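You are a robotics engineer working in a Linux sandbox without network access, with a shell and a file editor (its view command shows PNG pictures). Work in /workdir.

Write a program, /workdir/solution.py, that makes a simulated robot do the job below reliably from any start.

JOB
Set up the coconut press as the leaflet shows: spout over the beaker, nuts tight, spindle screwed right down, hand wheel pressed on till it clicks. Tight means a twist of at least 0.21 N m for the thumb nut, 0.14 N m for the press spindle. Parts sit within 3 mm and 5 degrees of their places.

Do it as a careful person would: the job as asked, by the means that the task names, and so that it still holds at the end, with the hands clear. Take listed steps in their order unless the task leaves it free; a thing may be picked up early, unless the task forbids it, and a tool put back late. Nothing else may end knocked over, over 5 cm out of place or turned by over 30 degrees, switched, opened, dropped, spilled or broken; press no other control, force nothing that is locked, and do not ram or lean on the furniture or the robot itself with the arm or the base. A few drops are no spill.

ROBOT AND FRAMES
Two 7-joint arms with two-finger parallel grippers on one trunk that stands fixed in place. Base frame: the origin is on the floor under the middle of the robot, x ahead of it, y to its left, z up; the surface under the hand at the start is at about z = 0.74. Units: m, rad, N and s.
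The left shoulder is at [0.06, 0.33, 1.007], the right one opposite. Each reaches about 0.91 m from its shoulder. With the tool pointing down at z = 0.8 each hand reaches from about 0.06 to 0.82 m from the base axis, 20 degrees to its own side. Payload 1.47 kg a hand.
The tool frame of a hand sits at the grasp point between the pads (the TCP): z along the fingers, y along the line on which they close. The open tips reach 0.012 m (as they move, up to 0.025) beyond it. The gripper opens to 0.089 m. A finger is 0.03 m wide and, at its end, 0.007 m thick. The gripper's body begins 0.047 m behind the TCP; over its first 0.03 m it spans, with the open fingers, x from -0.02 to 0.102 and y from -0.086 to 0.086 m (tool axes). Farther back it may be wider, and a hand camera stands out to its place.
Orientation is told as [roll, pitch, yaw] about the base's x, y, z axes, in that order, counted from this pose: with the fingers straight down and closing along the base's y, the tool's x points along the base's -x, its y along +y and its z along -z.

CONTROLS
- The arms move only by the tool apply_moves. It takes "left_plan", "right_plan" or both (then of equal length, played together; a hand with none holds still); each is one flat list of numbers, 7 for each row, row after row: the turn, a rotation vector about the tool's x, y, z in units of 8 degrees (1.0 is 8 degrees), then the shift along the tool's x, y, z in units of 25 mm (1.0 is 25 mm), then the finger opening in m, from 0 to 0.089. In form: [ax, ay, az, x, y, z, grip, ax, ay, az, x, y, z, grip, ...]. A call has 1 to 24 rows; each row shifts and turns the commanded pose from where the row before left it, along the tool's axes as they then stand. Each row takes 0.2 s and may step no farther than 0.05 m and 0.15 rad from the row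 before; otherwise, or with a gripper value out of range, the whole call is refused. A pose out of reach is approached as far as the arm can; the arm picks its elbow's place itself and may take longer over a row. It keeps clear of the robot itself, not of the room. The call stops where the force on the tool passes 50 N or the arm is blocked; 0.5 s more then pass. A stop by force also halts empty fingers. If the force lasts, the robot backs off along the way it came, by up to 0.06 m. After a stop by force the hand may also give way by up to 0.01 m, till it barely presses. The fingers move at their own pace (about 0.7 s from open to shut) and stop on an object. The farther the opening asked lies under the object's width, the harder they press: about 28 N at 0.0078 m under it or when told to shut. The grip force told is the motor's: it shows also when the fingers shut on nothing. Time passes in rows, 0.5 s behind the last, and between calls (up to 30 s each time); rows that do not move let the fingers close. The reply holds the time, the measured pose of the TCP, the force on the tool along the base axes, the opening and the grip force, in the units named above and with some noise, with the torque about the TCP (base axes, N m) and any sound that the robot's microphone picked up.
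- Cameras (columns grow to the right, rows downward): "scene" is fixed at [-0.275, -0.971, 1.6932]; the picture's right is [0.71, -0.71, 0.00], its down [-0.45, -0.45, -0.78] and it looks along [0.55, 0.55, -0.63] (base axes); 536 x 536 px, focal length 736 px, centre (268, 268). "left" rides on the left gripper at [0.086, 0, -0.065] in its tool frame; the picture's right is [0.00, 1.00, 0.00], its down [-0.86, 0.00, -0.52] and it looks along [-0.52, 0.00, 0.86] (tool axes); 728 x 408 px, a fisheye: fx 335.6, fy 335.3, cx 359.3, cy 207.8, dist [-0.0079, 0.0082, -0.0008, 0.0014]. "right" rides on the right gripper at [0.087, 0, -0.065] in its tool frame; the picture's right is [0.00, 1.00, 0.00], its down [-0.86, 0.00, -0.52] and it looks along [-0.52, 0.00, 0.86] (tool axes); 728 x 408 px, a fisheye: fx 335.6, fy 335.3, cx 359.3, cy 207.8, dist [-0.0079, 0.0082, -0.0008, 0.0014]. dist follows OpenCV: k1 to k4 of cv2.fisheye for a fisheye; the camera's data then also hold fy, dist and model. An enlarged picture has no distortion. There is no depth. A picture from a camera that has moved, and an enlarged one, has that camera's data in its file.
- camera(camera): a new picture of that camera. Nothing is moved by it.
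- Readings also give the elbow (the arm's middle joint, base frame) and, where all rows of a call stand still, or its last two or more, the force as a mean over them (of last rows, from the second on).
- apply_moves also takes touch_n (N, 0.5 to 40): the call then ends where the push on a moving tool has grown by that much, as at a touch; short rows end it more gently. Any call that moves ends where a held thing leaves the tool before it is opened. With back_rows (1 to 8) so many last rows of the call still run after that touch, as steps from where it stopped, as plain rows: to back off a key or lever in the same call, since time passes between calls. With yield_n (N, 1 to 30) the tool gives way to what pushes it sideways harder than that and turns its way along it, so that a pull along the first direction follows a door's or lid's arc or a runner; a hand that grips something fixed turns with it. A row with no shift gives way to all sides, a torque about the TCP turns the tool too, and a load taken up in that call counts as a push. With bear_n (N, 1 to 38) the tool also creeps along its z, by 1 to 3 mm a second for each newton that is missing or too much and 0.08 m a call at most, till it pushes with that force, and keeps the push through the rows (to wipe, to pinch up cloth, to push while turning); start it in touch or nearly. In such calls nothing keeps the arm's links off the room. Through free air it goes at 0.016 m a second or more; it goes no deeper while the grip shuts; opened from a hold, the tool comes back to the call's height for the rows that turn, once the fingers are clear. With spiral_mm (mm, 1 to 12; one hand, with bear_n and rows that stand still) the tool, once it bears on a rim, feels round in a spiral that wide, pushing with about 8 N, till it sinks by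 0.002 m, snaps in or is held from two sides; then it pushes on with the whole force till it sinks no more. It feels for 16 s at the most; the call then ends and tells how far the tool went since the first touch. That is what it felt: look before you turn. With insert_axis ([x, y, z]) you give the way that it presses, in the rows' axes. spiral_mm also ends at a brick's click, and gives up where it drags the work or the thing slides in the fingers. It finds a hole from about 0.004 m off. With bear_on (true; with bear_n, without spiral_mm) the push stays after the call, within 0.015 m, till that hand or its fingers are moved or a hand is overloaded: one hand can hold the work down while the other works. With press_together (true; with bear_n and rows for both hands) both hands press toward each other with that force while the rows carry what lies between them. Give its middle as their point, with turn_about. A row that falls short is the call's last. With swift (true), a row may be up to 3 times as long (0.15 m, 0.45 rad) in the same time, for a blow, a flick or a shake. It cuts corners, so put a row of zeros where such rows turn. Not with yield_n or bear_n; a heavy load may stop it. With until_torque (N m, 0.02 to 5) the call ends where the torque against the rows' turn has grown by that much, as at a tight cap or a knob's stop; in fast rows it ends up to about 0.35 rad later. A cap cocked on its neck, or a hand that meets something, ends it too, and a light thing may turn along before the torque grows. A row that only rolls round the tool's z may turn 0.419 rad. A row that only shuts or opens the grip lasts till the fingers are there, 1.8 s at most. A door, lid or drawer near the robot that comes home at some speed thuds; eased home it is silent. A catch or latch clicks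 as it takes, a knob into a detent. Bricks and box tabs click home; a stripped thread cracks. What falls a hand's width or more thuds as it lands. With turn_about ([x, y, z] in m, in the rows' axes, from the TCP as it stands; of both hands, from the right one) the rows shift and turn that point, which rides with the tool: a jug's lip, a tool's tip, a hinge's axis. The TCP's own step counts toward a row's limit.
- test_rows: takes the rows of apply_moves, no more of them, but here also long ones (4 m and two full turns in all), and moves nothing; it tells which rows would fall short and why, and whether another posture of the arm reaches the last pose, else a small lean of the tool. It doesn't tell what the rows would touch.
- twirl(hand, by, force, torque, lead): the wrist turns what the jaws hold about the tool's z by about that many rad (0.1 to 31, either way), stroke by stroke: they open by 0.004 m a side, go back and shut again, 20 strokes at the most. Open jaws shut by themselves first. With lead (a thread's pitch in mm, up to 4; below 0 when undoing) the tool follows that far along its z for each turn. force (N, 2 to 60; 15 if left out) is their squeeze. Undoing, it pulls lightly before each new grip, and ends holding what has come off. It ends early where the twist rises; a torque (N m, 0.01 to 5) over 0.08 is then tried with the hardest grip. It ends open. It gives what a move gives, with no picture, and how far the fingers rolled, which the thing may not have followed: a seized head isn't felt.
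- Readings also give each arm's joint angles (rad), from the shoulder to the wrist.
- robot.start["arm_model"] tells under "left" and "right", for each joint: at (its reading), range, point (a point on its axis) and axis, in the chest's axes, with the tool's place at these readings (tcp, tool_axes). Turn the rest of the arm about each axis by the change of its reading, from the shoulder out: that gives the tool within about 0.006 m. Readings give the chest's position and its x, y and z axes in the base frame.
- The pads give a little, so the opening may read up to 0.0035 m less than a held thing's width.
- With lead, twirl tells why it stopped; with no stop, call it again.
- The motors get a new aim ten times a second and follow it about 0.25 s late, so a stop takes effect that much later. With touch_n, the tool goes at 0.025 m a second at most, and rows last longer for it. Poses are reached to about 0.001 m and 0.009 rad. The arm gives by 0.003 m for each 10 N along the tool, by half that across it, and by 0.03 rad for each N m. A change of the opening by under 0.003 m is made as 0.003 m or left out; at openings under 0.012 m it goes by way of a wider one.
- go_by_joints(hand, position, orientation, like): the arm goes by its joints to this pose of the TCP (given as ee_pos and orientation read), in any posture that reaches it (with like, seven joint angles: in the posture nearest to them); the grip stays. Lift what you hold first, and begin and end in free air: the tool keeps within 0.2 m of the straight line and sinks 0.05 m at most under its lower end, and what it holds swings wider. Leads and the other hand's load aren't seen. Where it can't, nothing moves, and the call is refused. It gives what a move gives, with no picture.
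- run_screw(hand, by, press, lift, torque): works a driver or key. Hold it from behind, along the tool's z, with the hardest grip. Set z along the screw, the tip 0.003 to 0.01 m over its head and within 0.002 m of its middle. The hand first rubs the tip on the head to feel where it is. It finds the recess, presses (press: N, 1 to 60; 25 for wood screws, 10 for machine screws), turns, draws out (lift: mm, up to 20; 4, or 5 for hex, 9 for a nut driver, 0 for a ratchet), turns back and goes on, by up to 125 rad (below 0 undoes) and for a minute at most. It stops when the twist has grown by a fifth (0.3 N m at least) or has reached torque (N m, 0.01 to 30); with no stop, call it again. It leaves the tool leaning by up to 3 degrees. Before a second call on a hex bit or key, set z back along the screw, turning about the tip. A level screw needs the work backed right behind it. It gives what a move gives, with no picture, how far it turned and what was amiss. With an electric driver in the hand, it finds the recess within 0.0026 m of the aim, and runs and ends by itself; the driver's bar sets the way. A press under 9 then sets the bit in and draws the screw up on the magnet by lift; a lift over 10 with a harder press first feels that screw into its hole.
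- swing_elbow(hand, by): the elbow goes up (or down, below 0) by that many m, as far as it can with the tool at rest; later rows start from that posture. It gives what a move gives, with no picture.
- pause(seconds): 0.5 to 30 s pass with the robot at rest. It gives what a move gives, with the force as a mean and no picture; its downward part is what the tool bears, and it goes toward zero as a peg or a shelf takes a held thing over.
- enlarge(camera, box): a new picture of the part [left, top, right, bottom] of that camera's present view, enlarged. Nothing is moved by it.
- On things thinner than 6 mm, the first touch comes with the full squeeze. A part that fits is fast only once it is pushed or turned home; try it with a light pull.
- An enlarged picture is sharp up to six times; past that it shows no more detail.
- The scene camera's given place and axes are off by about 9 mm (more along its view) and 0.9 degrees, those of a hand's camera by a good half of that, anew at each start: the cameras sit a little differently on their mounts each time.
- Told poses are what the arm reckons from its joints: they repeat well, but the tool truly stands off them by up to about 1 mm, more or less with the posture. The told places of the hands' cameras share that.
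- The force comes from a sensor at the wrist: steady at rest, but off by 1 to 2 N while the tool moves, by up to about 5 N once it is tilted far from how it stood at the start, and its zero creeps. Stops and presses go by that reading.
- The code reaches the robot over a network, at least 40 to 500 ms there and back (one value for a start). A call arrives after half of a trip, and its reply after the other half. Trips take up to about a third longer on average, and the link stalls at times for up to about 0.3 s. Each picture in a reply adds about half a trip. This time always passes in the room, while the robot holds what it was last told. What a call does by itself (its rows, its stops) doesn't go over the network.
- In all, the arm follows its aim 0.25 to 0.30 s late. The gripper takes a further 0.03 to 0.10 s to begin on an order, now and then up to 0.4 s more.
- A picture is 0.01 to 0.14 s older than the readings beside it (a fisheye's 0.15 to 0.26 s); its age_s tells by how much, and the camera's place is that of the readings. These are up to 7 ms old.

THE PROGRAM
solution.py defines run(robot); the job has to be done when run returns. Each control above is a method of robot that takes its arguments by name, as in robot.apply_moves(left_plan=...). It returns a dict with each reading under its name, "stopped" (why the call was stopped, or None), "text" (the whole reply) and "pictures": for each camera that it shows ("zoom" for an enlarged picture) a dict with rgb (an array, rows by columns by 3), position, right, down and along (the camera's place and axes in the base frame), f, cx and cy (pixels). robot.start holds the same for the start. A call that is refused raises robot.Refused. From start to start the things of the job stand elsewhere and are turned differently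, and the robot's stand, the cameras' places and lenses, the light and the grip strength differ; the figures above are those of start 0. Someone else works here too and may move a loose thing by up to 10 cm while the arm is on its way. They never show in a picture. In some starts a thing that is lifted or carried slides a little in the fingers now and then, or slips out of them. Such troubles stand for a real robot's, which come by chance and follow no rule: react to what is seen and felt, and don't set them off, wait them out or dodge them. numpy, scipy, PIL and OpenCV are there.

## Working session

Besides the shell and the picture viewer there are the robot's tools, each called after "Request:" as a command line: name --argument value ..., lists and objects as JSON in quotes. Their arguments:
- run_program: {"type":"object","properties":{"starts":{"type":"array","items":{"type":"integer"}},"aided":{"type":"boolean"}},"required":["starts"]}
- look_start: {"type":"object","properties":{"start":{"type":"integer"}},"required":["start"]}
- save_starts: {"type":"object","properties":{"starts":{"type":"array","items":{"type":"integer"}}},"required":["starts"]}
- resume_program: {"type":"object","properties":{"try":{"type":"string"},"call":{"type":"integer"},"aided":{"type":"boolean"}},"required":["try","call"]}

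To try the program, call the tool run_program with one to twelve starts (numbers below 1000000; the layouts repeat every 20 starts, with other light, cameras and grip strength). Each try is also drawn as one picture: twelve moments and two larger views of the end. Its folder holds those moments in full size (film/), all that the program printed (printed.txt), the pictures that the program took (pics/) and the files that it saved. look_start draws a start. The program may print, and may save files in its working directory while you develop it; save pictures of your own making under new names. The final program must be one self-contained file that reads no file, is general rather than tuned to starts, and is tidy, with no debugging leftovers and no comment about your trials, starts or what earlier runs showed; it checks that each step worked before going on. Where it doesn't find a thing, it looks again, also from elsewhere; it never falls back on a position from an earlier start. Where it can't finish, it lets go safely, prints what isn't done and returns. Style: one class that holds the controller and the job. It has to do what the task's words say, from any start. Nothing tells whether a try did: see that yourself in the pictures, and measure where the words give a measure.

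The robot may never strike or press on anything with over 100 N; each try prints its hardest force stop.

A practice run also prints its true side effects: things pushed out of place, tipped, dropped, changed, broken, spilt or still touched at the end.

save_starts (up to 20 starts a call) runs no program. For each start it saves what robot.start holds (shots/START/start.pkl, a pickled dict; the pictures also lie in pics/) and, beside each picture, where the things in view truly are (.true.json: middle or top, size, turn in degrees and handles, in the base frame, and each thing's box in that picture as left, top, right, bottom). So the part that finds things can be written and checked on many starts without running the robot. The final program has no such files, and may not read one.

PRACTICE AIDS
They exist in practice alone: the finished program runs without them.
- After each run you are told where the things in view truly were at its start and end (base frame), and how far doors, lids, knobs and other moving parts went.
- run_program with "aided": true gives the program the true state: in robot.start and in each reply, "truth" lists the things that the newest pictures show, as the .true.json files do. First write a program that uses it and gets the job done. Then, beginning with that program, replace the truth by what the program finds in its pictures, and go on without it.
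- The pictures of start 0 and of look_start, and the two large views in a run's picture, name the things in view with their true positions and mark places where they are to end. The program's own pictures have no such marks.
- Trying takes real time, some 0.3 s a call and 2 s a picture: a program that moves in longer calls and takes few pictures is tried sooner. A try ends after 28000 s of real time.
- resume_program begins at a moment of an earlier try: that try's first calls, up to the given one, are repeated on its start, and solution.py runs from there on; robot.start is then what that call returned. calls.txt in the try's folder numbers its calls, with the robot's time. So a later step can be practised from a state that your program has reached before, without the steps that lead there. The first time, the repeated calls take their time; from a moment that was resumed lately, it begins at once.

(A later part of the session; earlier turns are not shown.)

```bash
cd /workdir && cat src/c_vision.py
```

```text
# ------------------------------------------------------------------------------- pictures

def camera_pose(picture):
    pose = shift(*picture["position"])
    axes = np.column_stack([picture["right"], picture["down"], picture["along"]])
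    pose[:3, :3] = Rotation.from_matrix(axes).as_matrix()
    return pose


def find_edges(rgb):
    """A picture's gradients and, for each pixel, the nearest edge's distance and direction."""
    smooth = 100 * np.log(cv2.GaussianBlur(np.float32(rgb), (0, 0), 1.0) + 40)
    gx, gy = (cv2.Sobel(smooth, cv2.CV_32F, *order, scale=1 / 8) for order in ((1, 0), (0, 1)))
    size = np.hypot(gx, gy).max(2)
    floor = max(0.55, 2.2 * np.percentile(size[size > 1e-3], 35))
    thin = cv2.Canny(np.int16(gx * 100), np.int16(gy * 100), 100 * floor, 190 * floor,
                     L2gradient=True)
    direction = ((gx + 1j * gy) ** 2).sum(2)
    direction /= np.abs(direction) + 1e-9
    gap, nearest = ndimage.distance_transform_edt(thin == 0, return_indices=True)
    return SimpleNamespace(gx=gx, gy=gy, floor=floor, gap=np.float32(gap),
                           direction=direction[tuple(nearest)])


def make_view(picture, pose, blockers=()):
    """A picture with its lens, its camera's pose and the solids known to be in front of it."""
    fisheye = picture.get("model") == "fisheye"
    return SimpleNamespace(
        rgb=np.asarray(picture["rgb"]), edges=find_edges(picture["rgb"]),
        pose=pose, blockers=list(blockers),
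        focal=np.array([picture["f"], picture.get("fy", picture["f"])]),
        centre=np.array([picture["cx"], picture["cy"]]) - 0.5,
        distortion=np.asarray(picture["dist"]) if fisheye else None)


def behind(views, solids):
    return [SimpleNamespace(**{**vars(view), "blockers": view.blockers + solids})
            for view in views]


def project(view, points):
    local = (np.asarray(points) - view.pose[:3, 3]) @ view.pose[:3, :3]
    if view.distortion is None:
        flat = local[..., :2] / np.maximum(local[..., 2:], 1e-4)
    else:
        radius = np.linalg.norm(local[..., :2], axis=-1, keepdims=True) + 1e-12
        angle = np.arctan2(radius, local[..., 2:])
        bent = angle * np.polyval([*view.distortion[::-1], 1], angle ** 2)
        flat = local[..., :2] / radius * bent
    return flat * view.focal + view.centre


def on_plane(view, pixels, z):
    """Where the rays of pixels meet a level plane, as complex numbers x + iy."""
    flat = (pixels - view.centre) / view.focal
    ahead = np.ones(len(flat))
    if view.distortion is not None:
        bent = np.linalg.norm(flat, axis=1) + 1e-9
        ahead = bent / np.tan(bent / np.polyval([*view.distortion[::-1], 1], bent ** 2))
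    rays, eye = np.c_[flat, ahead] @ view.pose[:3, :3].T, view.pose[:3, 3]
    return (eye + rays * (z - eye[2]) / np.minimum(rays[:, 2:], -1e-3)) @ [1, 1j, 0]


def in_picture(view, pixels, margin=3):
    size = np.array(view.rgb.shape[1::-1])
    return ((pixels >= margin) & (pixels <= size - 1 - margin)).all(-1)


def frame_around(view, solids):
    """A square part of the picture that holds some solids; None if it is too wide to enlarge."""
    size = np.array(view.rgb.shape[1::-1])
    pixels = project(view, edge_points(solids)).clip(0, size)
    side = int(np.clip(np.ptp(pixels, axis=0).max() + 70, 180, size[1]))
    corner = np.clip((pixels.min(0) + pixels.max(0) - side) / 2, 0, size - side).astype(int)
    farthest = np.linalg.norm((np.abs(corner + side / 2 - view.centre) + side / 2) / view.focal)
    return np.r_[corner, corner + side].tolist() if farthest < 61 * DEG else None


def sample(image, pixels):
    grid = np.asarray(pixels, np.float32).reshape(len(pixels), -1, 2)
    values = cv2.remap(image, grid, None, cv2.INTER_LINEAR, borderMode=cv2.BORDER_REPLICATE)
    return values.reshape(*np.shape(pixels)[:-1], *image.shape[2:])


def visible_outline(view, shape, pose, spacing):
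    """The points and directions of a part's outline that the view shows, in the part's frame."""
    eye = view.pose[:3, 3]
    own_eye = apply(inverse(pose), eye)
    points, tangents = outline([solid for solid in shape if solid.drawn], own_eye, spacing)
    world = apply(pose, points)
    keep = in_picture(view, project(view, world)) & ~hidden_by(shape, points, own_eye)
    keep[keep] = ~hidden_by(view.blockers, world[keep], eye)
    return points[keep], tangents[keep]


def project_outline(view, poses, points, tangents):
    """Pixels and unit normals (as complex numbers) of an outline, for one pose or many."""
    axes, origin = np.swapaxes(poses[..., :3, :3], -1, -2), poses[..., None, :3, 3]
    pixels = project(view, points @ axes + origin)
    along = project(view, (points + 0.1 * MM * tangents) @ axes + origin) - pixels
    normals = along[..., 1] - 1j * along[..., 0]
    return pixels, normals / (np.abs(normals) + 1e-12)


def pixel_size(view, pose):
    """The length that a pixel spans at a pose."""
    local = apply(inverse(view.pose), pose[:3, 3])
    depth = local[2] if view.distortion is None else np.linalg.norm(local)
    return max(depth, 0.02) / view.focal[0]


def edge_support(view, poses, points, tangents, tolerance):
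    """For each pose, how many points of an outline lie on edges that run the same way."""
    edges = view.edges
    width, scores = max(1.0, tolerance / pixel_size(view, poses[len(poses) // 2])), []
    for chunk in np.array_split(poses, 1 + len(poses) * len(points) // 200000):
        pixels, normals = project_outline(view, chunk, points, tangents)
        inside = in_picture(view, pixels)
        column, row = np.moveaxis(np.rint(pixels * inside[..., None]).astype(int), -1, 0)
        aligned = (edges.direction[row, column] * np.conj(normals) ** 2).real
        near = np.exp(-0.5 * (edges.gap[row, column] / width) ** 2)
        scores.append((aligned * aligned * aligned * near * inside).sum(1))
    return np.concatenate(scores)


def match(views, shape, poses, tolerance, spacing=2.5 * MM):
    """For each of some neighbouring poses, the share of the outline that lies on edges."""
    poses = np.asarray(poses)
    middle, support, total = poses[len(poses) // 2], np.zeros(len(poses)), 0.02 / spacing
    weights = np.array([pixel_size(view, middle) for view in views]) ** -4.0
    for view, weight in zip(views, weights / weights.max(initial=0)):
        points, tangents = visible_outline(view, shape, middle, spacing)
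        support += weight * edge_support(view, poses, points, tangents, tolerance)
        total += weight * len(points)
    return support / total


def edge_offsets(view, pixels, normals, reach):
    """How far along its normal each pixel is from the likeliest edge; NaN where none is."""
    edges = view.edges
    steps = np.arange(-np.ceil(reach) - 1, np.ceil(reach) + 1.1, 0.5)
    unit = np.c_[normals.real, normals.imag]
    probes = pixels[:, None] + steps[:, None] * unit[:, None]
    gx, gy = sample(edges.gx, probes), sample(edges.gy, probes)
    nx, ny = unit.T[:, :, None, None]
    across = ndimage.gaussian_filter1d(np.linalg.norm(gx * nx + gy * ny, axis=2), 1.0, axis=1)
    along = np.linalg.norm(gx * ny - gy * nx, axis=2)[:, 1:-1]
    before, here, after = across[:, :-2], across[:, 1:-1], across[:, 2:]
    peaks = (here > before) & (here >= after) & (here > 1.5 * edges.floor) & (here > 1.5 * along)
    merit = peaks * here ** 0.3 * np.exp(-(steps[1:-1] / reach) ** 2)
    best = np.arange(len(pixels)), merit.argmax(1)
    bend = np.minimum((before - 2 * here + after)[best], -1e-9)
    offsets = steps[1:-1][best[1]] + 0.25 * (before - after)[best] / bend
    return np.where(merit[best] > 0, offsets, np.nan)


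def align(views, shape, poses_for, spread, reaches, start=0.0):
    """The parameters that lay a shape's outline on the edges of all views.

    poses_for turns parameters into the shape's pose in each view; spread says how far each
    parameter may be expected to lie from zero; reaches are the search widths, round by round.
    """
    spread = np.asarray(spread, float)
    values = start / spread
    for reach in reaches:
        poses = poses_for(values * spread)
        varied = [poses_for((values + 0.01 * step) * spread) for step in np.eye(len(spread))]
        slopes, misses, widths = [], [], []
        for index, (view, pose) in enumerate(zip(views, poses)):
            points, tangents = visible_outline(view, shape, pose, 2.5 * pixel_size(view, pose))
            if len(points) == 0:
                continue
            pixels, normals = project_outline(view, pose, points, tangents)
            width = max(1.5, reach / pixel_size(view, pose))
            offsets = edge_offsets(view, pixels, normals, width)
            found = np.isfinite(offsets)
            moved = np.array([project(view, apply(other[index], points)) for other in varied])
            slope = ((moved - pixels) * np.c_[normals.real, normals.imag]).sum(2).T / 0.01
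            slopes.append(slope[found])
            misses.append(offsets[found])
            widths.append(np.full(found.sum(), width))
        if not slopes:
            break
        slope, miss, width = np.vstack(slopes), np.concatenate(misses), np.concatenate(widths)
        change = np.zeros(len(spread))
        for _ in range(6):
            weight = 1 / (width ** 2 + (3 * (miss - slope @ change)) ** 2)
            change = np.linalg.solve(slope.T * weight @ slope + np.eye(len(spread)),
                                     slope.T * weight @ miss - values)
        values += change
    return values * spread


def best_nearby(views, shape, guesses, span, step):
    """The best of some guesses, each tried at every step within a span around it."""
    count = round(span / step)
    offsets = np.array([shift(x * step, y * step) for x, y in
                        itertools.product(range(-count, count + 1), repeat=2)])
    poses = [offsets @ guess for guess in guesses]
    scores = [match(views, shape, some, 0.6 * step, max(step, 2.5 * MM)) for some in poses]
    return np.concatenate(poses)[np.argmax(scores)]


def best_turn(views, shape, pose):
    """A round part's pose, turned about its axis to where its corners lie on edges."""
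    corners = [SimpleNamespace(**{**vars(solid), "drawn": not solid.round}) for solid in shape]
    poses = np.array([pose @ turn(z=yaw * DEG) for yaw in np.arange(0, 360, 0.5)])
    scores = [match(views, corners, some, 0.7 * MM) for some in np.split(poses, 24)]
    return poses[np.argmax(scores)]


def settle(views, shape, pose, spread, reach=3 * MM):
    """A pose fitted to the edges, and its score; spread is in mm and degrees, in base axes."""
    centre = shift(*(pose @ shape[0].frame)[:3, 3])
    free = np.flatnonzero(spread)

    def poses_for(values):
        step = np.zeros(6)
        step[free] = values
        return [centre @ nudge(step) @ inverse(centre) @ pose] * max(1, len(views))

    spread = (np.array(spread) * np.repeat([MM, DEG], 3))[free]
    fitted = poses_for(align(views, shape, poses_for, spread, np.geomspace(reach, 0.6 * MM, 6)))[0]
    return fitted, match(views, shape, [fitted], 0.7 * MM)[0]


def settle_in_hand(view, shape, tool, hold, squash):
    """A held part's pose in the tool frame, and its score: it may have slid and swivelled.

    squash is the share of its width by which the fingers press a soft part in.
    """
    pads = shift(z=15 * MM)

    def hold_for(values):
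        return pads @ nudge(values[:6]) @ inverse(pads) @ hold @ turn(z=values[6])

    def poses_for(values):
        return [tool @ np.diag([1, 1 - squash * (1 + values[7]), 1, 1]) @ hold_for(values)]

    def fit(start, play, give):
        spread = [play, MM, play, 0.003, 20 * play, 0.01, 0.02, give]
        values = align([view], shape, poses_for, spread, np.geomspace(2.5 * MM, 0.5 * MM, 7), start)
        return hold_for(values), match([view], shape, poses_for(values), 0.7 * MM)[0]

    slides = np.array([[x * MM, 0, z * MM, 0, pitch * DEG, 0, 0, 0] for x in range(-8, 9, 2)
                       for z in range(-12, 13, 2) for pitch in range(-15, 16, 3)])
    scores = match([view], shape, [poses_for(slide)[0] for slide in slides], 1.2 * MM)
    kept, slid = fit(np.zeros(8), 0.05 * MM, 0.2), fit(slides[scores.argmax()], 5 * MM, 0.005)
    return slid if slid[1] > 1.06 * kept[1] else kept


def calibrate(views, base):
    """A hand camera's offset from its told pose, and the base's pose, from views all round it."""
    spread = np.array([5 * MM, 5 * MM, 0.02, *[4 * MM] * 3, *[0.008] * 3])
    shape = SHAPES["base"]

    def poses_for(values):
        return [view.pose @ inverse(view.pose @ nudge(values[3:])) @ base
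                @ standing(*values[:2], 0, values[2]) for view in views]

    def score(values):
        return np.mean([match([view], shape, [pose], 0.7 * MM)
                        for view, pose in zip(views, poses_for(values))])

    def misses(values):
        offsets = (poses_for(values * spread) - seen)[:, :3, 3]
        return np.r_[(offsets / [MM, MM, 6 * MM]).ravel(), values]

    heights = [raised(base, z * MM) for z in (-10, 0, 10)]
    seen = np.array([best_nearby([view], shape, heights, 20 * MM, 2 * MM) for view in views])
    rough = least_squares(misses, np.zeros(9)).x * spread
    fits = [align(views, shape, poses_for, spread, np.geomspace(reach, 0.6 * MM, 8), rough)
            for reach in (2.5 * MM, 5 * MM)]
    best = max(fits, key=score)
    return nudge(best[3:]), base @ standing(*best[:2], 0, best[2]), score(best)


# -------------------------------------------------------------------------- finding parts

CELL = 0.003
GRID = np.mgrid[0.18:0.95:CELL, -0.78:0.78:CELL]
COLOURS = {
    "red": lambda hue, rich, light: (np.cos(hue - 2 * DEG) > 0.96) & (rich > 0.38),
    "teal": lambda hue, rich, light: (np.cos(hue - 180 * DEG) > 0.8) & (rich > 0.35),
    "brass": lambda hue, rich, light: (np.cos(hue - 45 * DEG) > 0.92) & (rich > 0.28),
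    "black": lambda hue, rich, light: (light < 0.6) & (rich < 0.45),
    "pale": lambda hue, rich, light: (light > 0.6) & (rich < 0.35),
}
PAINT = {"bar": "red", "beaker": "teal", "nut": "brass", "wheel": "black", "cake": "pale"}
YAWS = {"holder": range(0, 90, 6), "dish": range(0, 90, 3), "bar": (-2, 0, 2)}
LEVEL = (3, 3, 0, 0, 0, 3)


def least_score(name):
    """The share of a thing's outline that a close view must show; the spindle's is ragged."""
    return 0.17 if name == "spindle" else 0.3


def colour_mask(view, colour):
    smooth = cv2.GaussianBlur(np.float32(view.rgb), (0, 0), 1.0) + 3
    hue, rich, light = cv2.split(cv2.cvtColor(smooth, cv2.COLOR_RGB2HSV))
    return np.float32(COLOURS[colour](hue * DEG, rich, light / np.percentile(light, 75)))


def silhouette(view, solids):
    mask = np.zeros(view.rgb.shape[:2], np.uint8)
    for solid in solids:
        pixels = project(view, edge_points([solid]))
        if in_picture(view, pixels).any():
            cv2.fillConvexPoly(mask, cv2.convexHull(np.int32(pixels.clip(-5000, 5000))), 1)
    return mask


def showing(views, pose):
    """The three nearest of the views that have a place in their picture."""
    views = [view for view in views if in_picture(view, project(view, pose[:3, 3]))]
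    return sorted(views, key=lambda view: pixel_size(view, pose))[:3]


def table_map(views, images, height):
    """The views' images, laid on the grid at a height above the table and blended."""
    points = np.c_[GRID[0].ravel(), GRID[1].ravel(), np.full(GRID[0].size, TABLE_Z + height)]
    total, weights = 0, 0.02
    for view, image in zip(views, images):
        eye, pixels = view.pose[:3, 3], project(view, points).reshape(*GRID[0].shape, 2)
        steep = ((eye[2] - TABLE_Z) / np.linalg.norm(points - eye, axis=1)) ** 8
        free = sample(cv2.dilate(silhouette(view, view.blockers), np.ones((5, 5))), pixels) == 0
        weight = steep.reshape(free.shape) * in_picture(view, pixels) * free
        total, weights = total + weight * sample(image, pixels), weights + weight
    return np.float32(total / weights)


def peaks_of(scores, count):
    cells = np.argwhere((scores == ndimage.maximum_filter(scores, 9)) & (scores > 1e-3))
    return sorted(map(tuple, cells), key=lambda cell: -scores[cell])[:count]


def patches_like(table, shape, yaws, count):
    """The poses at which a map is high within a shape's level section and low around it."""
    offsets = np.mgrid[-55:56, -55:56, 0:1].reshape(3, -1).T * CELL
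    scores = []
    for yaw in yaws:
        beyond = distance_to(placed(shape, turn(z=yaw * DEG)), offsets).reshape(111, 111)
        inside, border = beyond < 0, (beyond > CELL) & (beyond < 0.02)
        scores.append(cv2.filter2D(table, -1, inside / inside.sum() - border / border.sum(),
                                   borderType=cv2.BORDER_CONSTANT))
    best = np.argmax(scores, 0)
    return [standing(GRID[0][cell], GRID[1][cell], yaw=yaws[best[cell]] * DEG)
            for cell in peaks_of(np.max(scores, 0), count)]


def red_slabs(views, slab, count):
    """Likely poses, but for half turns, of a red box that lies on the table."""
    red = table_map(views, [colour_mask(view, "red") for view in views], 2 * slab.half[2])
    return patches_like(red, placed([slab], inverse(slab.frame)), range(0, 180, 3), count)


def lying(place, height=11.5, tilt=81):
    """The pose of the spindle with its middle at a height over a place on the table."""
    return place @ shift(z=height * MM) @ turn(y=tilt * DEG) @ shift(z=-36.5 * MM)


def glittering_spots(views, count):
    """Likely places of the lying spindle: it is full of fine detail, unlike the table."""
    detail = []
    for view in views:
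        edges = view.edges
        bend = cv2.Sobel(edges.gx.mean(2), -1, 1, 0) + cv2.Sobel(edges.gy.mean(2), -1, 0, 1)
        blur = MM * view.focal[0] / (view.pose[2, 3] - TABLE_Z)
        sharp = cv2.GaussianBlur(np.float32(np.abs(bend) > 8 * edges.floor), (0, 0), blur)
        detail.append(np.minimum(1.5 * sharp, 1))
    busy = table_map(views, detail, 12 * MM)
    long_lines = np.maximum(*[cv2.morphologyEx(cv2.dilate(busy, None), cv2.MORPH_OPEN,
                                               np.ones(size)) for size in ((1, 35), (35, 1))])
    plain = placed([*SHAPES["spindle"][:2], tube(7, 0, 43)], lying(np.eye(4), 0, 90))
    return patches_like(np.maximum(busy - long_lines, 0), plain, range(0, 360, 10), count)


def ring_centres(views, shape, height, count):
    """Likely poses of a round part: every edge votes for the centres of the rims it may be on."""
    votes = np.zeros(GRID[0].shape)
    for view in views:
        rows, columns = np.nonzero((view.edges.gap == 0) & (silhouette(view, view.blockers) == 0))
        along = 1j * np.sqrt(view.edges.direction[rows, columns])
        pixels = np.c_[columns, rows]
        for solid in [solid for solid in shape[:2] if solid.round and solid.drawn]:
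            z = TABLE_Z + height + solid.frame[2, 3] + solid.half[2] - solid.bevel / 2
            points = on_plane(view, pixels, z)
            steps = on_plane(view, pixels + np.c_[along.real, along.imag], z) - points + 1e-12
            for radius, side in itertools.product(
                    {solid.half[0] - solid.bevel / 2, solid.bore} - {0}, (1j, -1j)):
                centres = points + side * radius * steps / np.abs(steps)
                cells = np.rint((np.c_[centres.real, centres.imag] - GRID[:, 0, 0]) / CELL)
                cells = cells[((cells >= 0) & (cells < votes.shape)).all(1)]
                np.add.at(votes, tuple(cells.astype(int).T), 1)
    around = ndimage.gaussian_filter(votes, 4)
    scores = (ndimage.gaussian_filter(votes, 0.8) - around) / np.sqrt(around + 1)
    return [standing(GRID[0][cell], GRID[1][cell], TABLE_Z + height)
            for cell in peaks_of(scores, count)]


def find_base(views):
    """The base's pose and score: the red foot gives its place, the edges its quarter turn."""
    found = [(None, 0)]
    for slab in red_slabs(views, FOOT[0], 1):
        guesses = [slab @ turn(z=(quarter + slight) * DEG) @ shift(y=-FOOT[0].frame[1, 3])
                   for quarter in (0, 90, 180, 270) for slight in (-3, 0, 3)]
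        near = showing(views, slab)
        pose = best_nearby(near, SHAPES["base"], guesses, 12 * MM, 4 * MM)
        found.append(settle(near, SHAPES["base"], pose, LEVEL, 5 * MM))
    return found[-1]


def find_leaflet(views):
    """The pose of the leaflet's board, which faces the robot from the back of the table."""
    points, tangents = outline(SHAPES["leaflet"], np.zeros(3), 25 * MM)

    def best(poses):
        support = sum(edge_support(view, np.array(poses), points, tangents, 3 * MM)
                      for view in views)
        return poses[support.argmax()]

    rough = best([standing(x, y, yaw=yaw * DEG) for x in np.arange(0.5, 0.9, 0.006)
                  for y in np.arange(-0.3, 0.31, 0.1) for yaw in np.arange(-24, 25, 1.5)])
    return best([rough @ standing(x * MM, y * MM, 0, yaw * DEG) for y in range(-300, 301, 4)
                 for x in (-4, 0, 4) for yaw in (-1, 0, 1)])


def find_standing(views, what):
    """The pose and score of the likeliest thing of a kind that stands on the table."""
    shape, found = SHAPES[what], [(None, 0)]
    guesses = (red_slabs(views, shape[1], 2) if what == "bar" else
               ring_centres(views, shape, 4 * MM * (what == "cake"), 6))
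    for guess in guesses:
        near = showing(views, guess)
        if not near or distance_to(near[0].blockers, apply(guess, [[0, 0, 8 * MM]])) < 8 * MM:
            continue
        turned = [guess @ turn(z=yaw * DEG) for yaw in YAWS.get(what, [0])]
        pose, score = settle(near, shape, best_nearby(near, shape, turned, 4 * MM, 2 * MM), LEVEL)
        if what == "pan":
            pose, score = settle(near, shape, best_turn(near, shape, pose), LEVEL, MM)
        if what in PAINT:
            area = silhouette(near[0], placed(shape, pose))
            score *= min(1, 0.4 + 2 * cv2.mean(colour_mask(near[0], PAINT[what]), area)[0])
        found.append((pose, score))
    return max(found, key=lambda fit: fit[1])


def find_spindle(views):
    """The lying spindle's pose and score in enlarged views; either end may lie on something."""
    shape, found = SHAPES["spindle"], [(None, 0)]
    for spot, flip, propped in itertools.product(
            glittering_spots(views, 1), (0, 180), ((), (16, 74), (13.5, 88))):
        guesses = [lying(spot @ turn(z=(flip + yaw) * DEG), *propped) for yaw in range(-9, 10, 3)]
        if propped and clearance(placed(shape, guesses[3]), views[0].blockers) > 8 * MM:
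            continue
        pose = best_nearby(views, shape, guesses, 8 * MM, MM)
        pose, score = settle(views, shape, pose, LEVEL, 1.5 * MM)
        if not propped or clearance(placed(shape, raised(pose, -3 * MM)), views[0].blockers) < -MM:
            found.append((pose, score))
    return max(found, key=lambda fit: fit[1])
```

```bash
cd /workdir && cat src/d_arm.py src/e_motion.py src/f_seeing.py
```

```text
# -------------------------------------------------------------------------------- the arms

HANDS = {"left": 1, "right": -1}
OPEN = 0.089
TRAVEL_Z, REST_Z = 1.04, 1.07
ELBOW_UP = np.array([0, 0, 0, 1.6, 0, 1.3, 0])
POSE_SCATTER = np.diag([0.35 * MM] * 3 + [0.003] * 3) ** 2


def tool_pose(state, hand):
    pose = shift(*state[f"{hand}_ee_pos"])
    pose[:3, :3] = Rotation.from_euler("xyz", state[f"{hand}_orientation"]).as_matrix()
    return pose @ turn(y=np.pi)


def describe_arm(start, hand):
    model, picture, aim = start["arm_model"][hand], start["pictures"][hand], tool_pose(start, hand)
    chest, tool = np.array(start["chest position"]), shift(*model["tcp"])
    tool[:3, :3] = np.transpose(model["tool_axes"])
    return SimpleNamespace(
        side=HANDS[hand], chest=chest, shoulder=chest + model["point"][0], tool=tool,
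        points=np.array(model["point"]), axes=np.array(model["axis"]),
        joints=np.array(model["at"]), limits=np.array(model["range"]),
        lens=make_view(picture, None), mount=inverse(aim) @ camera_pose(picture),
        correction=np.eye(4), aim=aim, doubt=POSE_SCATTER, grip=OPEN)


def forward(arm, joints):
    """The tool pose and each joint's point and axis."""
    pose, points, axes = shift(*arm.chest), [], []
    for point, axis, angle in zip(arm.points, arm.axes, joints - arm.joints):
        points.append(apply(pose, point))
        axes.append(pose[:3, :3] @ axis)
        link = turn(*axis * angle)
        link[:3, 3] = point - link[:3, :3] @ point
        pose = pose @ link
    return pose @ arm.tool, np.array(points), np.array(axes)


def bearing(arm, point):
    return np.arctan2(point[1] - arm.shoulder[1], point[0] - arm.shoulder[0])


def split_pose(arm, pose):
    """A tool pose as position, tilt from plumb and roll against the arm's own direction."""
    axis = np.cross([0, 0, -1], pose[:3, 2])
    tilt = axis * lean(pose) / (np.linalg.norm(axis) + 1e-12)
    roll = wrap(heading(turn(*-tilt) @ pose) - bearing(arm, pose[:3, 3]))
    return np.array([*pose[:3, 3], *tilt[:2], roll])


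def join_pose(arm, x, y, z, tilt_x, tilt_y, roll):
    upright = pointing_down(0, 0, 0, roll + bearing(arm, (x, y)))
    return shift(x, y, z) @ turn(tilt_x, tilt_y) @ upright


def rest_pose(arm):
    return join_pose(arm, 0.36, 0.52 * arm.side, REST_Z, 0, 0, 0)


def solve_arm(arm, pose):
    """Elbow-up joint angles and joint points for a tool pose; None where it is out of reach."""
    joints = ELBOW_UP.copy()
    joints[0] = -arm.side * bearing(arm, pose[:3, 3])
    joints[6] = arm.side * split_pose(arm, pose)[5]
    for _ in range(25):
        tool, points, axes = forward(arm, joints)
        error = np.r_[pose[:3, 3] - tool[:3, 3], rotation_vector(pose @ inverse(tool))]
        if np.linalg.norm(error) < 0.5 * MM:
            return joints, points
        jacobian = np.c_[np.cross(axes, tool[:3, 3] - points), axes].T * [1, 1, 0, 1, 1, 1, 1]
        step = jacobian.T @ np.linalg.solve(jacobian @ jacobian.T + 1e-5 * np.eye(6), error)
        joints = joints + step / max(1, np.abs(step).max() / 0.5)
    return None


def joint_room(arm, joints):
    """How far a posture is from the joints' ends, a straight elbow and a straight wrist."""
    ends = np.minimum(joints - arm.limits[:, 0], arm.limits[:, 1] - joints)
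    return min(ends[:6].min() - 0.1, ends[6] - 0.25, joints[3] - 0.7, joints[5] - 0.4)


def within_reach(arm, pose, spare=0.0):
    """The pose, drawn toward the shoulder as far as is needed to reach it with ease."""
    wrist = apply(pose, [0, 0, -0.247]) - arm.shoulder
    away = np.linalg.norm(wrist[:2])
    excess = max(0, away + spare - 0.076 - np.sqrt(0.636 ** 2 - wrist[2] ** 2))
    return shift(*-wrist[:2] / away * excess) @ pose


def backed_off(arm, pose):
    return within_reach(arm, pose @ shift(z=-0.075))


def column(arm, pose, top=TRAVEL_Z):
    """Poses from a pose up to a height, as plumb as the arm's reach allows."""
    heights = np.linspace(pose[2, 3], top, int(np.ceil(max(0, top - pose[2, 3]) / 0.045)) + 1)
    return [pose, *[within_reach(arm, at_height(pose, z)) for z in heights[1:]]]


def lookout(arm, place, yaw, aside=0.02):
    """A pose high up, from which the hand's camera sees a place from one side."""
    return within_reach(arm, pointing_down(*place[:2, 3], TRAVEL_Z, yaw) @ shift(x=aside), 0.02)


def straight_path(arm, start, end, step):
    """Poses from start to end, one a row, rolling the way that the wrist's range allows."""
    a, b = split_pose(arm, start), split_pose(arm, end)
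    swing = np.linalg.norm((b - a)[3:5]) + abs(
        b[5] - a[5] + wrap(bearing(arm, b) - bearing(arm, a)))
    count = int(np.ceil(max(1, np.linalg.norm((b - a)[:3]) / step, swing / 0.13)))
    while True:
        path = [join_pose(arm, *values) for values in np.linspace(a, b, count + 1)]
        if all(np.linalg.norm(rotation_vector(inverse(p) @ q)) < 0.14
               for p, q in zip(path, path[1:])):
            return path[1:]
        count += 1



def strain(arm, tool, gap, solids, load=()):
    """How awkward a tool pose is; infinite where it is out of reach or hits something."""
    solved = tool[2, 2] < -0.5 and arm.side * tool[1, 3] > -0.3 and solve_arm(arm, tool)
    if not solved or joint_room(arm, solved[0]) < 0:
        return np.inf
    joints, points = solved
    pads, body = placed(fingers(gap)[:4], tool), placed(fingers(gap)[4:] + GRIPPER, tool)
    close = clearance(pads + placed(load, tool), solids, 0.012)
    if close < MM or lowest(pads) < TABLE_Z + MM or lowest(body) < TABLE_Z + 0.01:
        return np.inf
    wide = clearance(body + rod(points[3], points[5], 55), solids)
    if wide < 4 * MM:
        return np.inf
    return (np.exp(-joint_room(arm, joints) / 0.15) + np.exp(-close / (4 * MM))
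            + 3 * np.exp(-wide / 0.01) + 0.02 * joints[6] ** 2 + max(0, -arm.side * tool[1, 3]))


# --------------------------------------------------------------------------------- the job

SURVEY_LINES = (0.5, 0.4, 0.58)
TOUCH = 4
SEATED = 2.5 * MM
SEARCH = [0j, *[radius * MM * np.exp(2j * np.pi * index / count)
                for radius, count in ((1.1, 6), (2.2, 10)) for index in range(count)]]
RELAY_COST = 2.5
ATTEMPTS = 7


class Trouble(Exception):
    """A step could not be done."""


class CoconutPress:
    """The controller and the job. One hand works at a time while the other waits at its side."""

    def __init__(self, robot):
        self.robot = robot
        self.state = robot.start
        self.arms = {hand: describe_arm(robot.start, hand) for hand in HANDS}
        self.hand = "left"
        self.load = None
        self.poses = {}
        self.fitted = []
        self.table = None

    # ------------------------------------------------------------------------- moving

    @property
    def arm(self):
        return self.arms[self.hand]

    @property
    def tool(self):
        return tool_pose(self.state, self.hand)

    def reading(self, what):
        return np.array(self.state[f"{self.hand}_{what}"])

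    def solids(self, *without):
        return [solid for name, pose in self.poses.items() if name not in without
                for solid in placed(shape_of(name), pose)]

    def carried(self, tool):
        return placed(shape_of(self.load.name), tool @ self.load.hold) if self.load else []

    def track_aim(self, aim=None):
        """Keeps a Kalman estimate of the commanded pose, from which the next rows count."""
        arm, tool = self.arm, self.tool
        if aim is None or np.linalg.norm((tool - aim)[:3, 3]) > 5 * MM:
            arm.aim, arm.doubt = tool, 4 * POSE_SCATTER
            return
        carry = np.eye(6)
        carry[:3, 3:] = np.cross((aim - arm.aim)[:3, 3], np.eye(3))
        doubt = carry @ arm.doubt @ carry.T + 0.02 * POSE_SCATTER
        gain = doubt @ inverse(doubt + POSE_SCATTER)
        step = gain @ np.r_[(tool - aim)[:3, 3], rotation_vector(tool @ inverse(aim))]
        arm.aim = shift(*aim[:3, 3]) @ nudge(step) @ shift(*-aim[:3, 3]) @ aim
        arm.doubt = doubt - gain @ doubt

    def follow(self, path, **options):
        """Moves through the poses of a path; tells whether it got to the end unstopped."""
        for first in range(0, len(path), 24):
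            poses, plan = path[first:first + 24], []
            for before, after in zip([self.arm.aim, *poses], poses):
                step = inverse(before) @ after
                plan += [*rotation_vector(step) / (8 * DEG), *step[:3, 3] / 0.025, self.arm.grip]
            options[f"{self.hand}_plan"] = np.round(plan, 6).tolist()
            self.state = self.robot.apply_moves(**options)
            self.track_aim(None if self.state["stopped"] else poses[-1])
            if self.state["stopped"]:
                return False
        return True

    def move(self, *waypoints, step=0.03, **options):
        path = [pose for start, end in zip([self.arm.aim, *waypoints], waypoints)
                for pose in straight_path(self.arm, start, end, step)]
        return self.follow(path + path[-1:], **options)

    def go(self, *waypoints, step=0.025):
        """A move through free air, which has to arrive."""
        if not self.move(*waypoints, step=step):
            raise Trouble(self.state["stopped"])
        if np.linalg.norm((self.tool - waypoints[-1])[:3, 3]) > 0.01:
            raise Trouble("the arm fell short of its aim")

    def travel(self, goal):
        """Goes up, across at the lowest height that is clear of everything, and down."""
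        solids, hand = self.solids(), fingers(self.arm.grip) + GRIPPER
        for top in (0, 0.93, TRAVEL_Z, TRAVEL_Z + 0.05, TRAVEL_Z + 0.1):
            up, down = column(self.arm, self.arm.aim, top), column(self.arm, goal, top)[::-1]
            if all(clearance(placed(hand, pose) + self.carried(pose), solids) > 0.018
                   for pose in straight_path(self.arm, up[-1], down[0], 0.02)):
                break
        if len(up) > 1:
            self.go(*up[1:])
        self.go(down[0], step=0.035)
        self.go(*down)

        self.arm.grip = opening
        self.follow([self.arm.aim])

    def use(self, hand):
        if hand != self.hand:
            self.rest()
            self.hand = hand

    def rest(self):
        self.travel(rest_pose(self.arm))
        self.straighten()

    def straighten(self):
        """Brings the arm to its own side, with the elbow up and the wrist in mid range."""
        rest = rest_pose(self.arm)
        angles = Rotation.from_matrix((rest @ turn(y=np.pi))[:3, :3]).as_euler("xyz")
        self.state = self.robot.go_by_joints(
            hand=self.hand, position=rest[:3, 3].tolist(), orientation=angles.tolist(),
            like=solve_arm(self.arm, rest)[0].tolist())
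        self.track_aim()

    # ------------------------------------------------------------------------- seeing

    def look(self, solids=None):
        """A view from the working hand's camera, enlarged on some solids if that pays."""
        arm = self.arm
        self.state = self.robot.pause(seconds=0.5)
        arm.lens.pose = self.tool @ arm.mount @ arm.correction
        frame = solids and frame_around(arm.lens, solids)
        if frame:
            picture = self.robot.enlarge(camera=self.hand, box=frame)["pictures"]["zoom"]
        else:
            picture = self.robot.camera(camera=self.hand)["pictures"][self.hand]
        return make_view(picture, camera_pose(picture) @ arm.correction,
                         placed(fingers(self.reading("finger_gap")), self.tool))

    def look_from(self, pose, solids=None):
        self.travel(pose)
        if self.arm.grip != OPEN:
            self.set_grip(OPEN)
        return self.look(solids)

    def survey(self, x):
        """For each hand, views of its half of the table from a line across it."""
        views = {}
        for hand in sorted(HANDS, key=lambda other: other != self.hand):
            self.use(hand)
            side = self.arm.side
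            views[hand] = [self.look_from(pointing_down(x, side * y, 1.06, side * 90 * DEG))
                           for y in (0.54, 0.33, 0.12)]
        return views

    def calibrate_camera(self):
        """Measures how the working hand's camera sits on its mount; returns the change."""
        for rolls in ((150, 80, -80, -150), (-125, -45, 45, 125), (160, 100, 0, -100, -160)):
            base = self.poses["base"]
            foot, shape = base @ FOOT[0].frame, placed(SHAPES["base"], base)
            yaws = bearing(self.arm, foot[:3, 3]) + np.multiply(rolls, self.arm.side * DEG)
            views = [self.look_from(lookout(self.arm, foot, yaw, 0.05), shape) for yaw in yaws]
            change, base, score = calibrate(views, base)
            if score > 0.54:
                self.arm.correction = self.arm.correction @ change
                self.poses["base"] = base
                return change
        raise Trouble("the base doesn't look as it should from all sides")

    def take_stock(self, x):
        """Finds everything on the table."""
        self.poses = {}
        survey = self.survey(x)
        views = [view for hand in survey for view in survey[hand]]
        base, score = find_base(views)
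        if score < 0.2:
            raise Trouble("the base was not found")
        self.poses["base"] = base
        for hand in reversed(survey):
            self.use(hand)
            change = self.calibrate_camera()
            for view in survey[hand]:
                view.pose = view.pose @ change
        self.poses["leaflet"] = find_leaflet(views)
        for name in ("bar", "pan", "basket", "plate", "wheel", "beaker", "cake", "first nut",
                     "second nut", "holder"):
            if not self.find(name, views) and name in PARTS:
                raise Trouble(f"the {name} was not found")
        under = at_height(self.poses["cake"], TABLE_Z)
        self.poses["dish"] = best_nearby(
            showing(behind(views, self.solids()), under), SHAPES["dish"],
            [under @ turn(z=yaw * DEG) for yaw in YAWS["dish"]], 6 * MM, 3 * MM)
        self.table = cv2.convexHull(np.float32([pose[:2, 3] for pose in self.poses.values()]))
        self.poses["spindle"] = lying(glittering_spots(behind(views, self.solids()), 1)[0])

    def find(self, name, views):
        """Seeks a loose thing in wide views, notes its pose and tells whether it is there."""
        views = behind(views, self.solids(name, "dish" if name == "cake" else None))
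        if name == "spindle":
            return any(self.inspect_spindle(spot) for spot in glittering_spots(views, 2))
        pose, score = find_standing(views, kind(name))
        if score > 0.36:
            self.poses[name] = pose
        return score > 0.36

    def inspect_spindle(self, spot):
        """Looks closely from two sides at a place where the spindle may lie."""
        shape = placed(SHAPES["spindle"], lying(spot))
        views = [self.look_from(lookout(self.arm, spot, heading(spot) + yaw * DEG), shape)
                 for yaw in (125, 235)]
        pose, score = find_spindle(behind(views, self.solids("spindle")))
        if score > least_score("spindle"):
            self.poses["spindle"] = pose
        return score > least_score("spindle")

    def find_again(self, name):
        """Seeks a loose part around where it was last, then all over the table."""
        last, views = self.poses[name], []
        if self.arm.side * last[1, 3] < -0.1:
            self.use("left" if last[1, 3] > 0 else "right")
        for yaw in heading(self.arm.aim) + np.array([0, 120, -120]) * DEG:
            views.append(self.look_from(lookout(self.arm, last, yaw)))
            if self.find(name, views):
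                return
        for x in SURVEY_LINES[:2]:
            if self.find(name, sum(self.survey(x).values(), [])):
                return
        raise Trouble(f"the {name} was not found")

    def measure(self, name, view, span=4 * MM, spread=LEVEL):
        """Corrects the pose of a thing that should be about where it is known to be."""
        views = behind([view], self.solids(name) + self.carried(self.tool))
        shape, known = shape_of(name), self.poses[name]
        fits = [settle(views, shape, guess, spread, 2 * MM)
                for guess in (known, best_nearby(views, shape, [known], span, MM))]
        pose, score = max(fits, key=lambda fit: fit[1])
        if name == "pan" and name not in self.fitted:
            pose, score = settle(views, shape, best_turn(views, shape, pose), spread, MM)
        if score < least_score(name):
            raise Trouble(f"the {name} is not where it was")
        self.poses[name] = pose
        return score

    def look_at(self, name):
        return self.look(placed(shape_of(name), self.poses[name]))

    def measure_hold(self, view):
        load = self.load
        shape, view = shape_of(load.name), behind([view], self.solids())[0]
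        squash = 1 - self.reading("finger_gap") / 2 / shape[0].half[1] if load.name == "cake" else 0
        hold, score = settle_in_hand(view, shape, self.tool, load.hold, squash)
        if score < least_score(load.name):
            raise Trouble(f"the {load.name} doesn't sit in the fingers as it should")
        load.hold = hold
        return score

    def seat(self, name):
        return self.poses[PARTS[name].parent] @ PARTS[name].seat

    def is_seated(self, name, sunk=0.0):
        """Looks whether a part sits level in its place, sunk by so much along its thread."""
        part, view = PARTS[name], self.look_at(name)
        seat, views = raised(self.seat(name), -sunk), behind([view], self.solids(name))
        guess = best_nearby(views, shape_of(name), [seat], 4 * MM, MM)
        if name == "pan":
            guess = best_turn(views, SHAPES["pan"], guess)
        pose, score = settle(views, shape_of(name), guess, LEVEL, 2 * MM)
        free, free_score = settle(views, shape_of(name), pose, (3, 3, 3, 3, 3, 3))
        askew = lean(free) > 2.5 * DEG or abs((free - seat)[2, 3]) > 2.5 * MM
        if askew and free_score > 1.15 * score:
            self.poses[name] = free
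            return False
        self.poses[name] = pose
        turned = len(part.spins) == 1 and abs(heading(inverse(seat) @ pose)) > 3 * DEG
        return score > least_score(name) and apart(pose, seat) < 2.5 * MM and not turned
```

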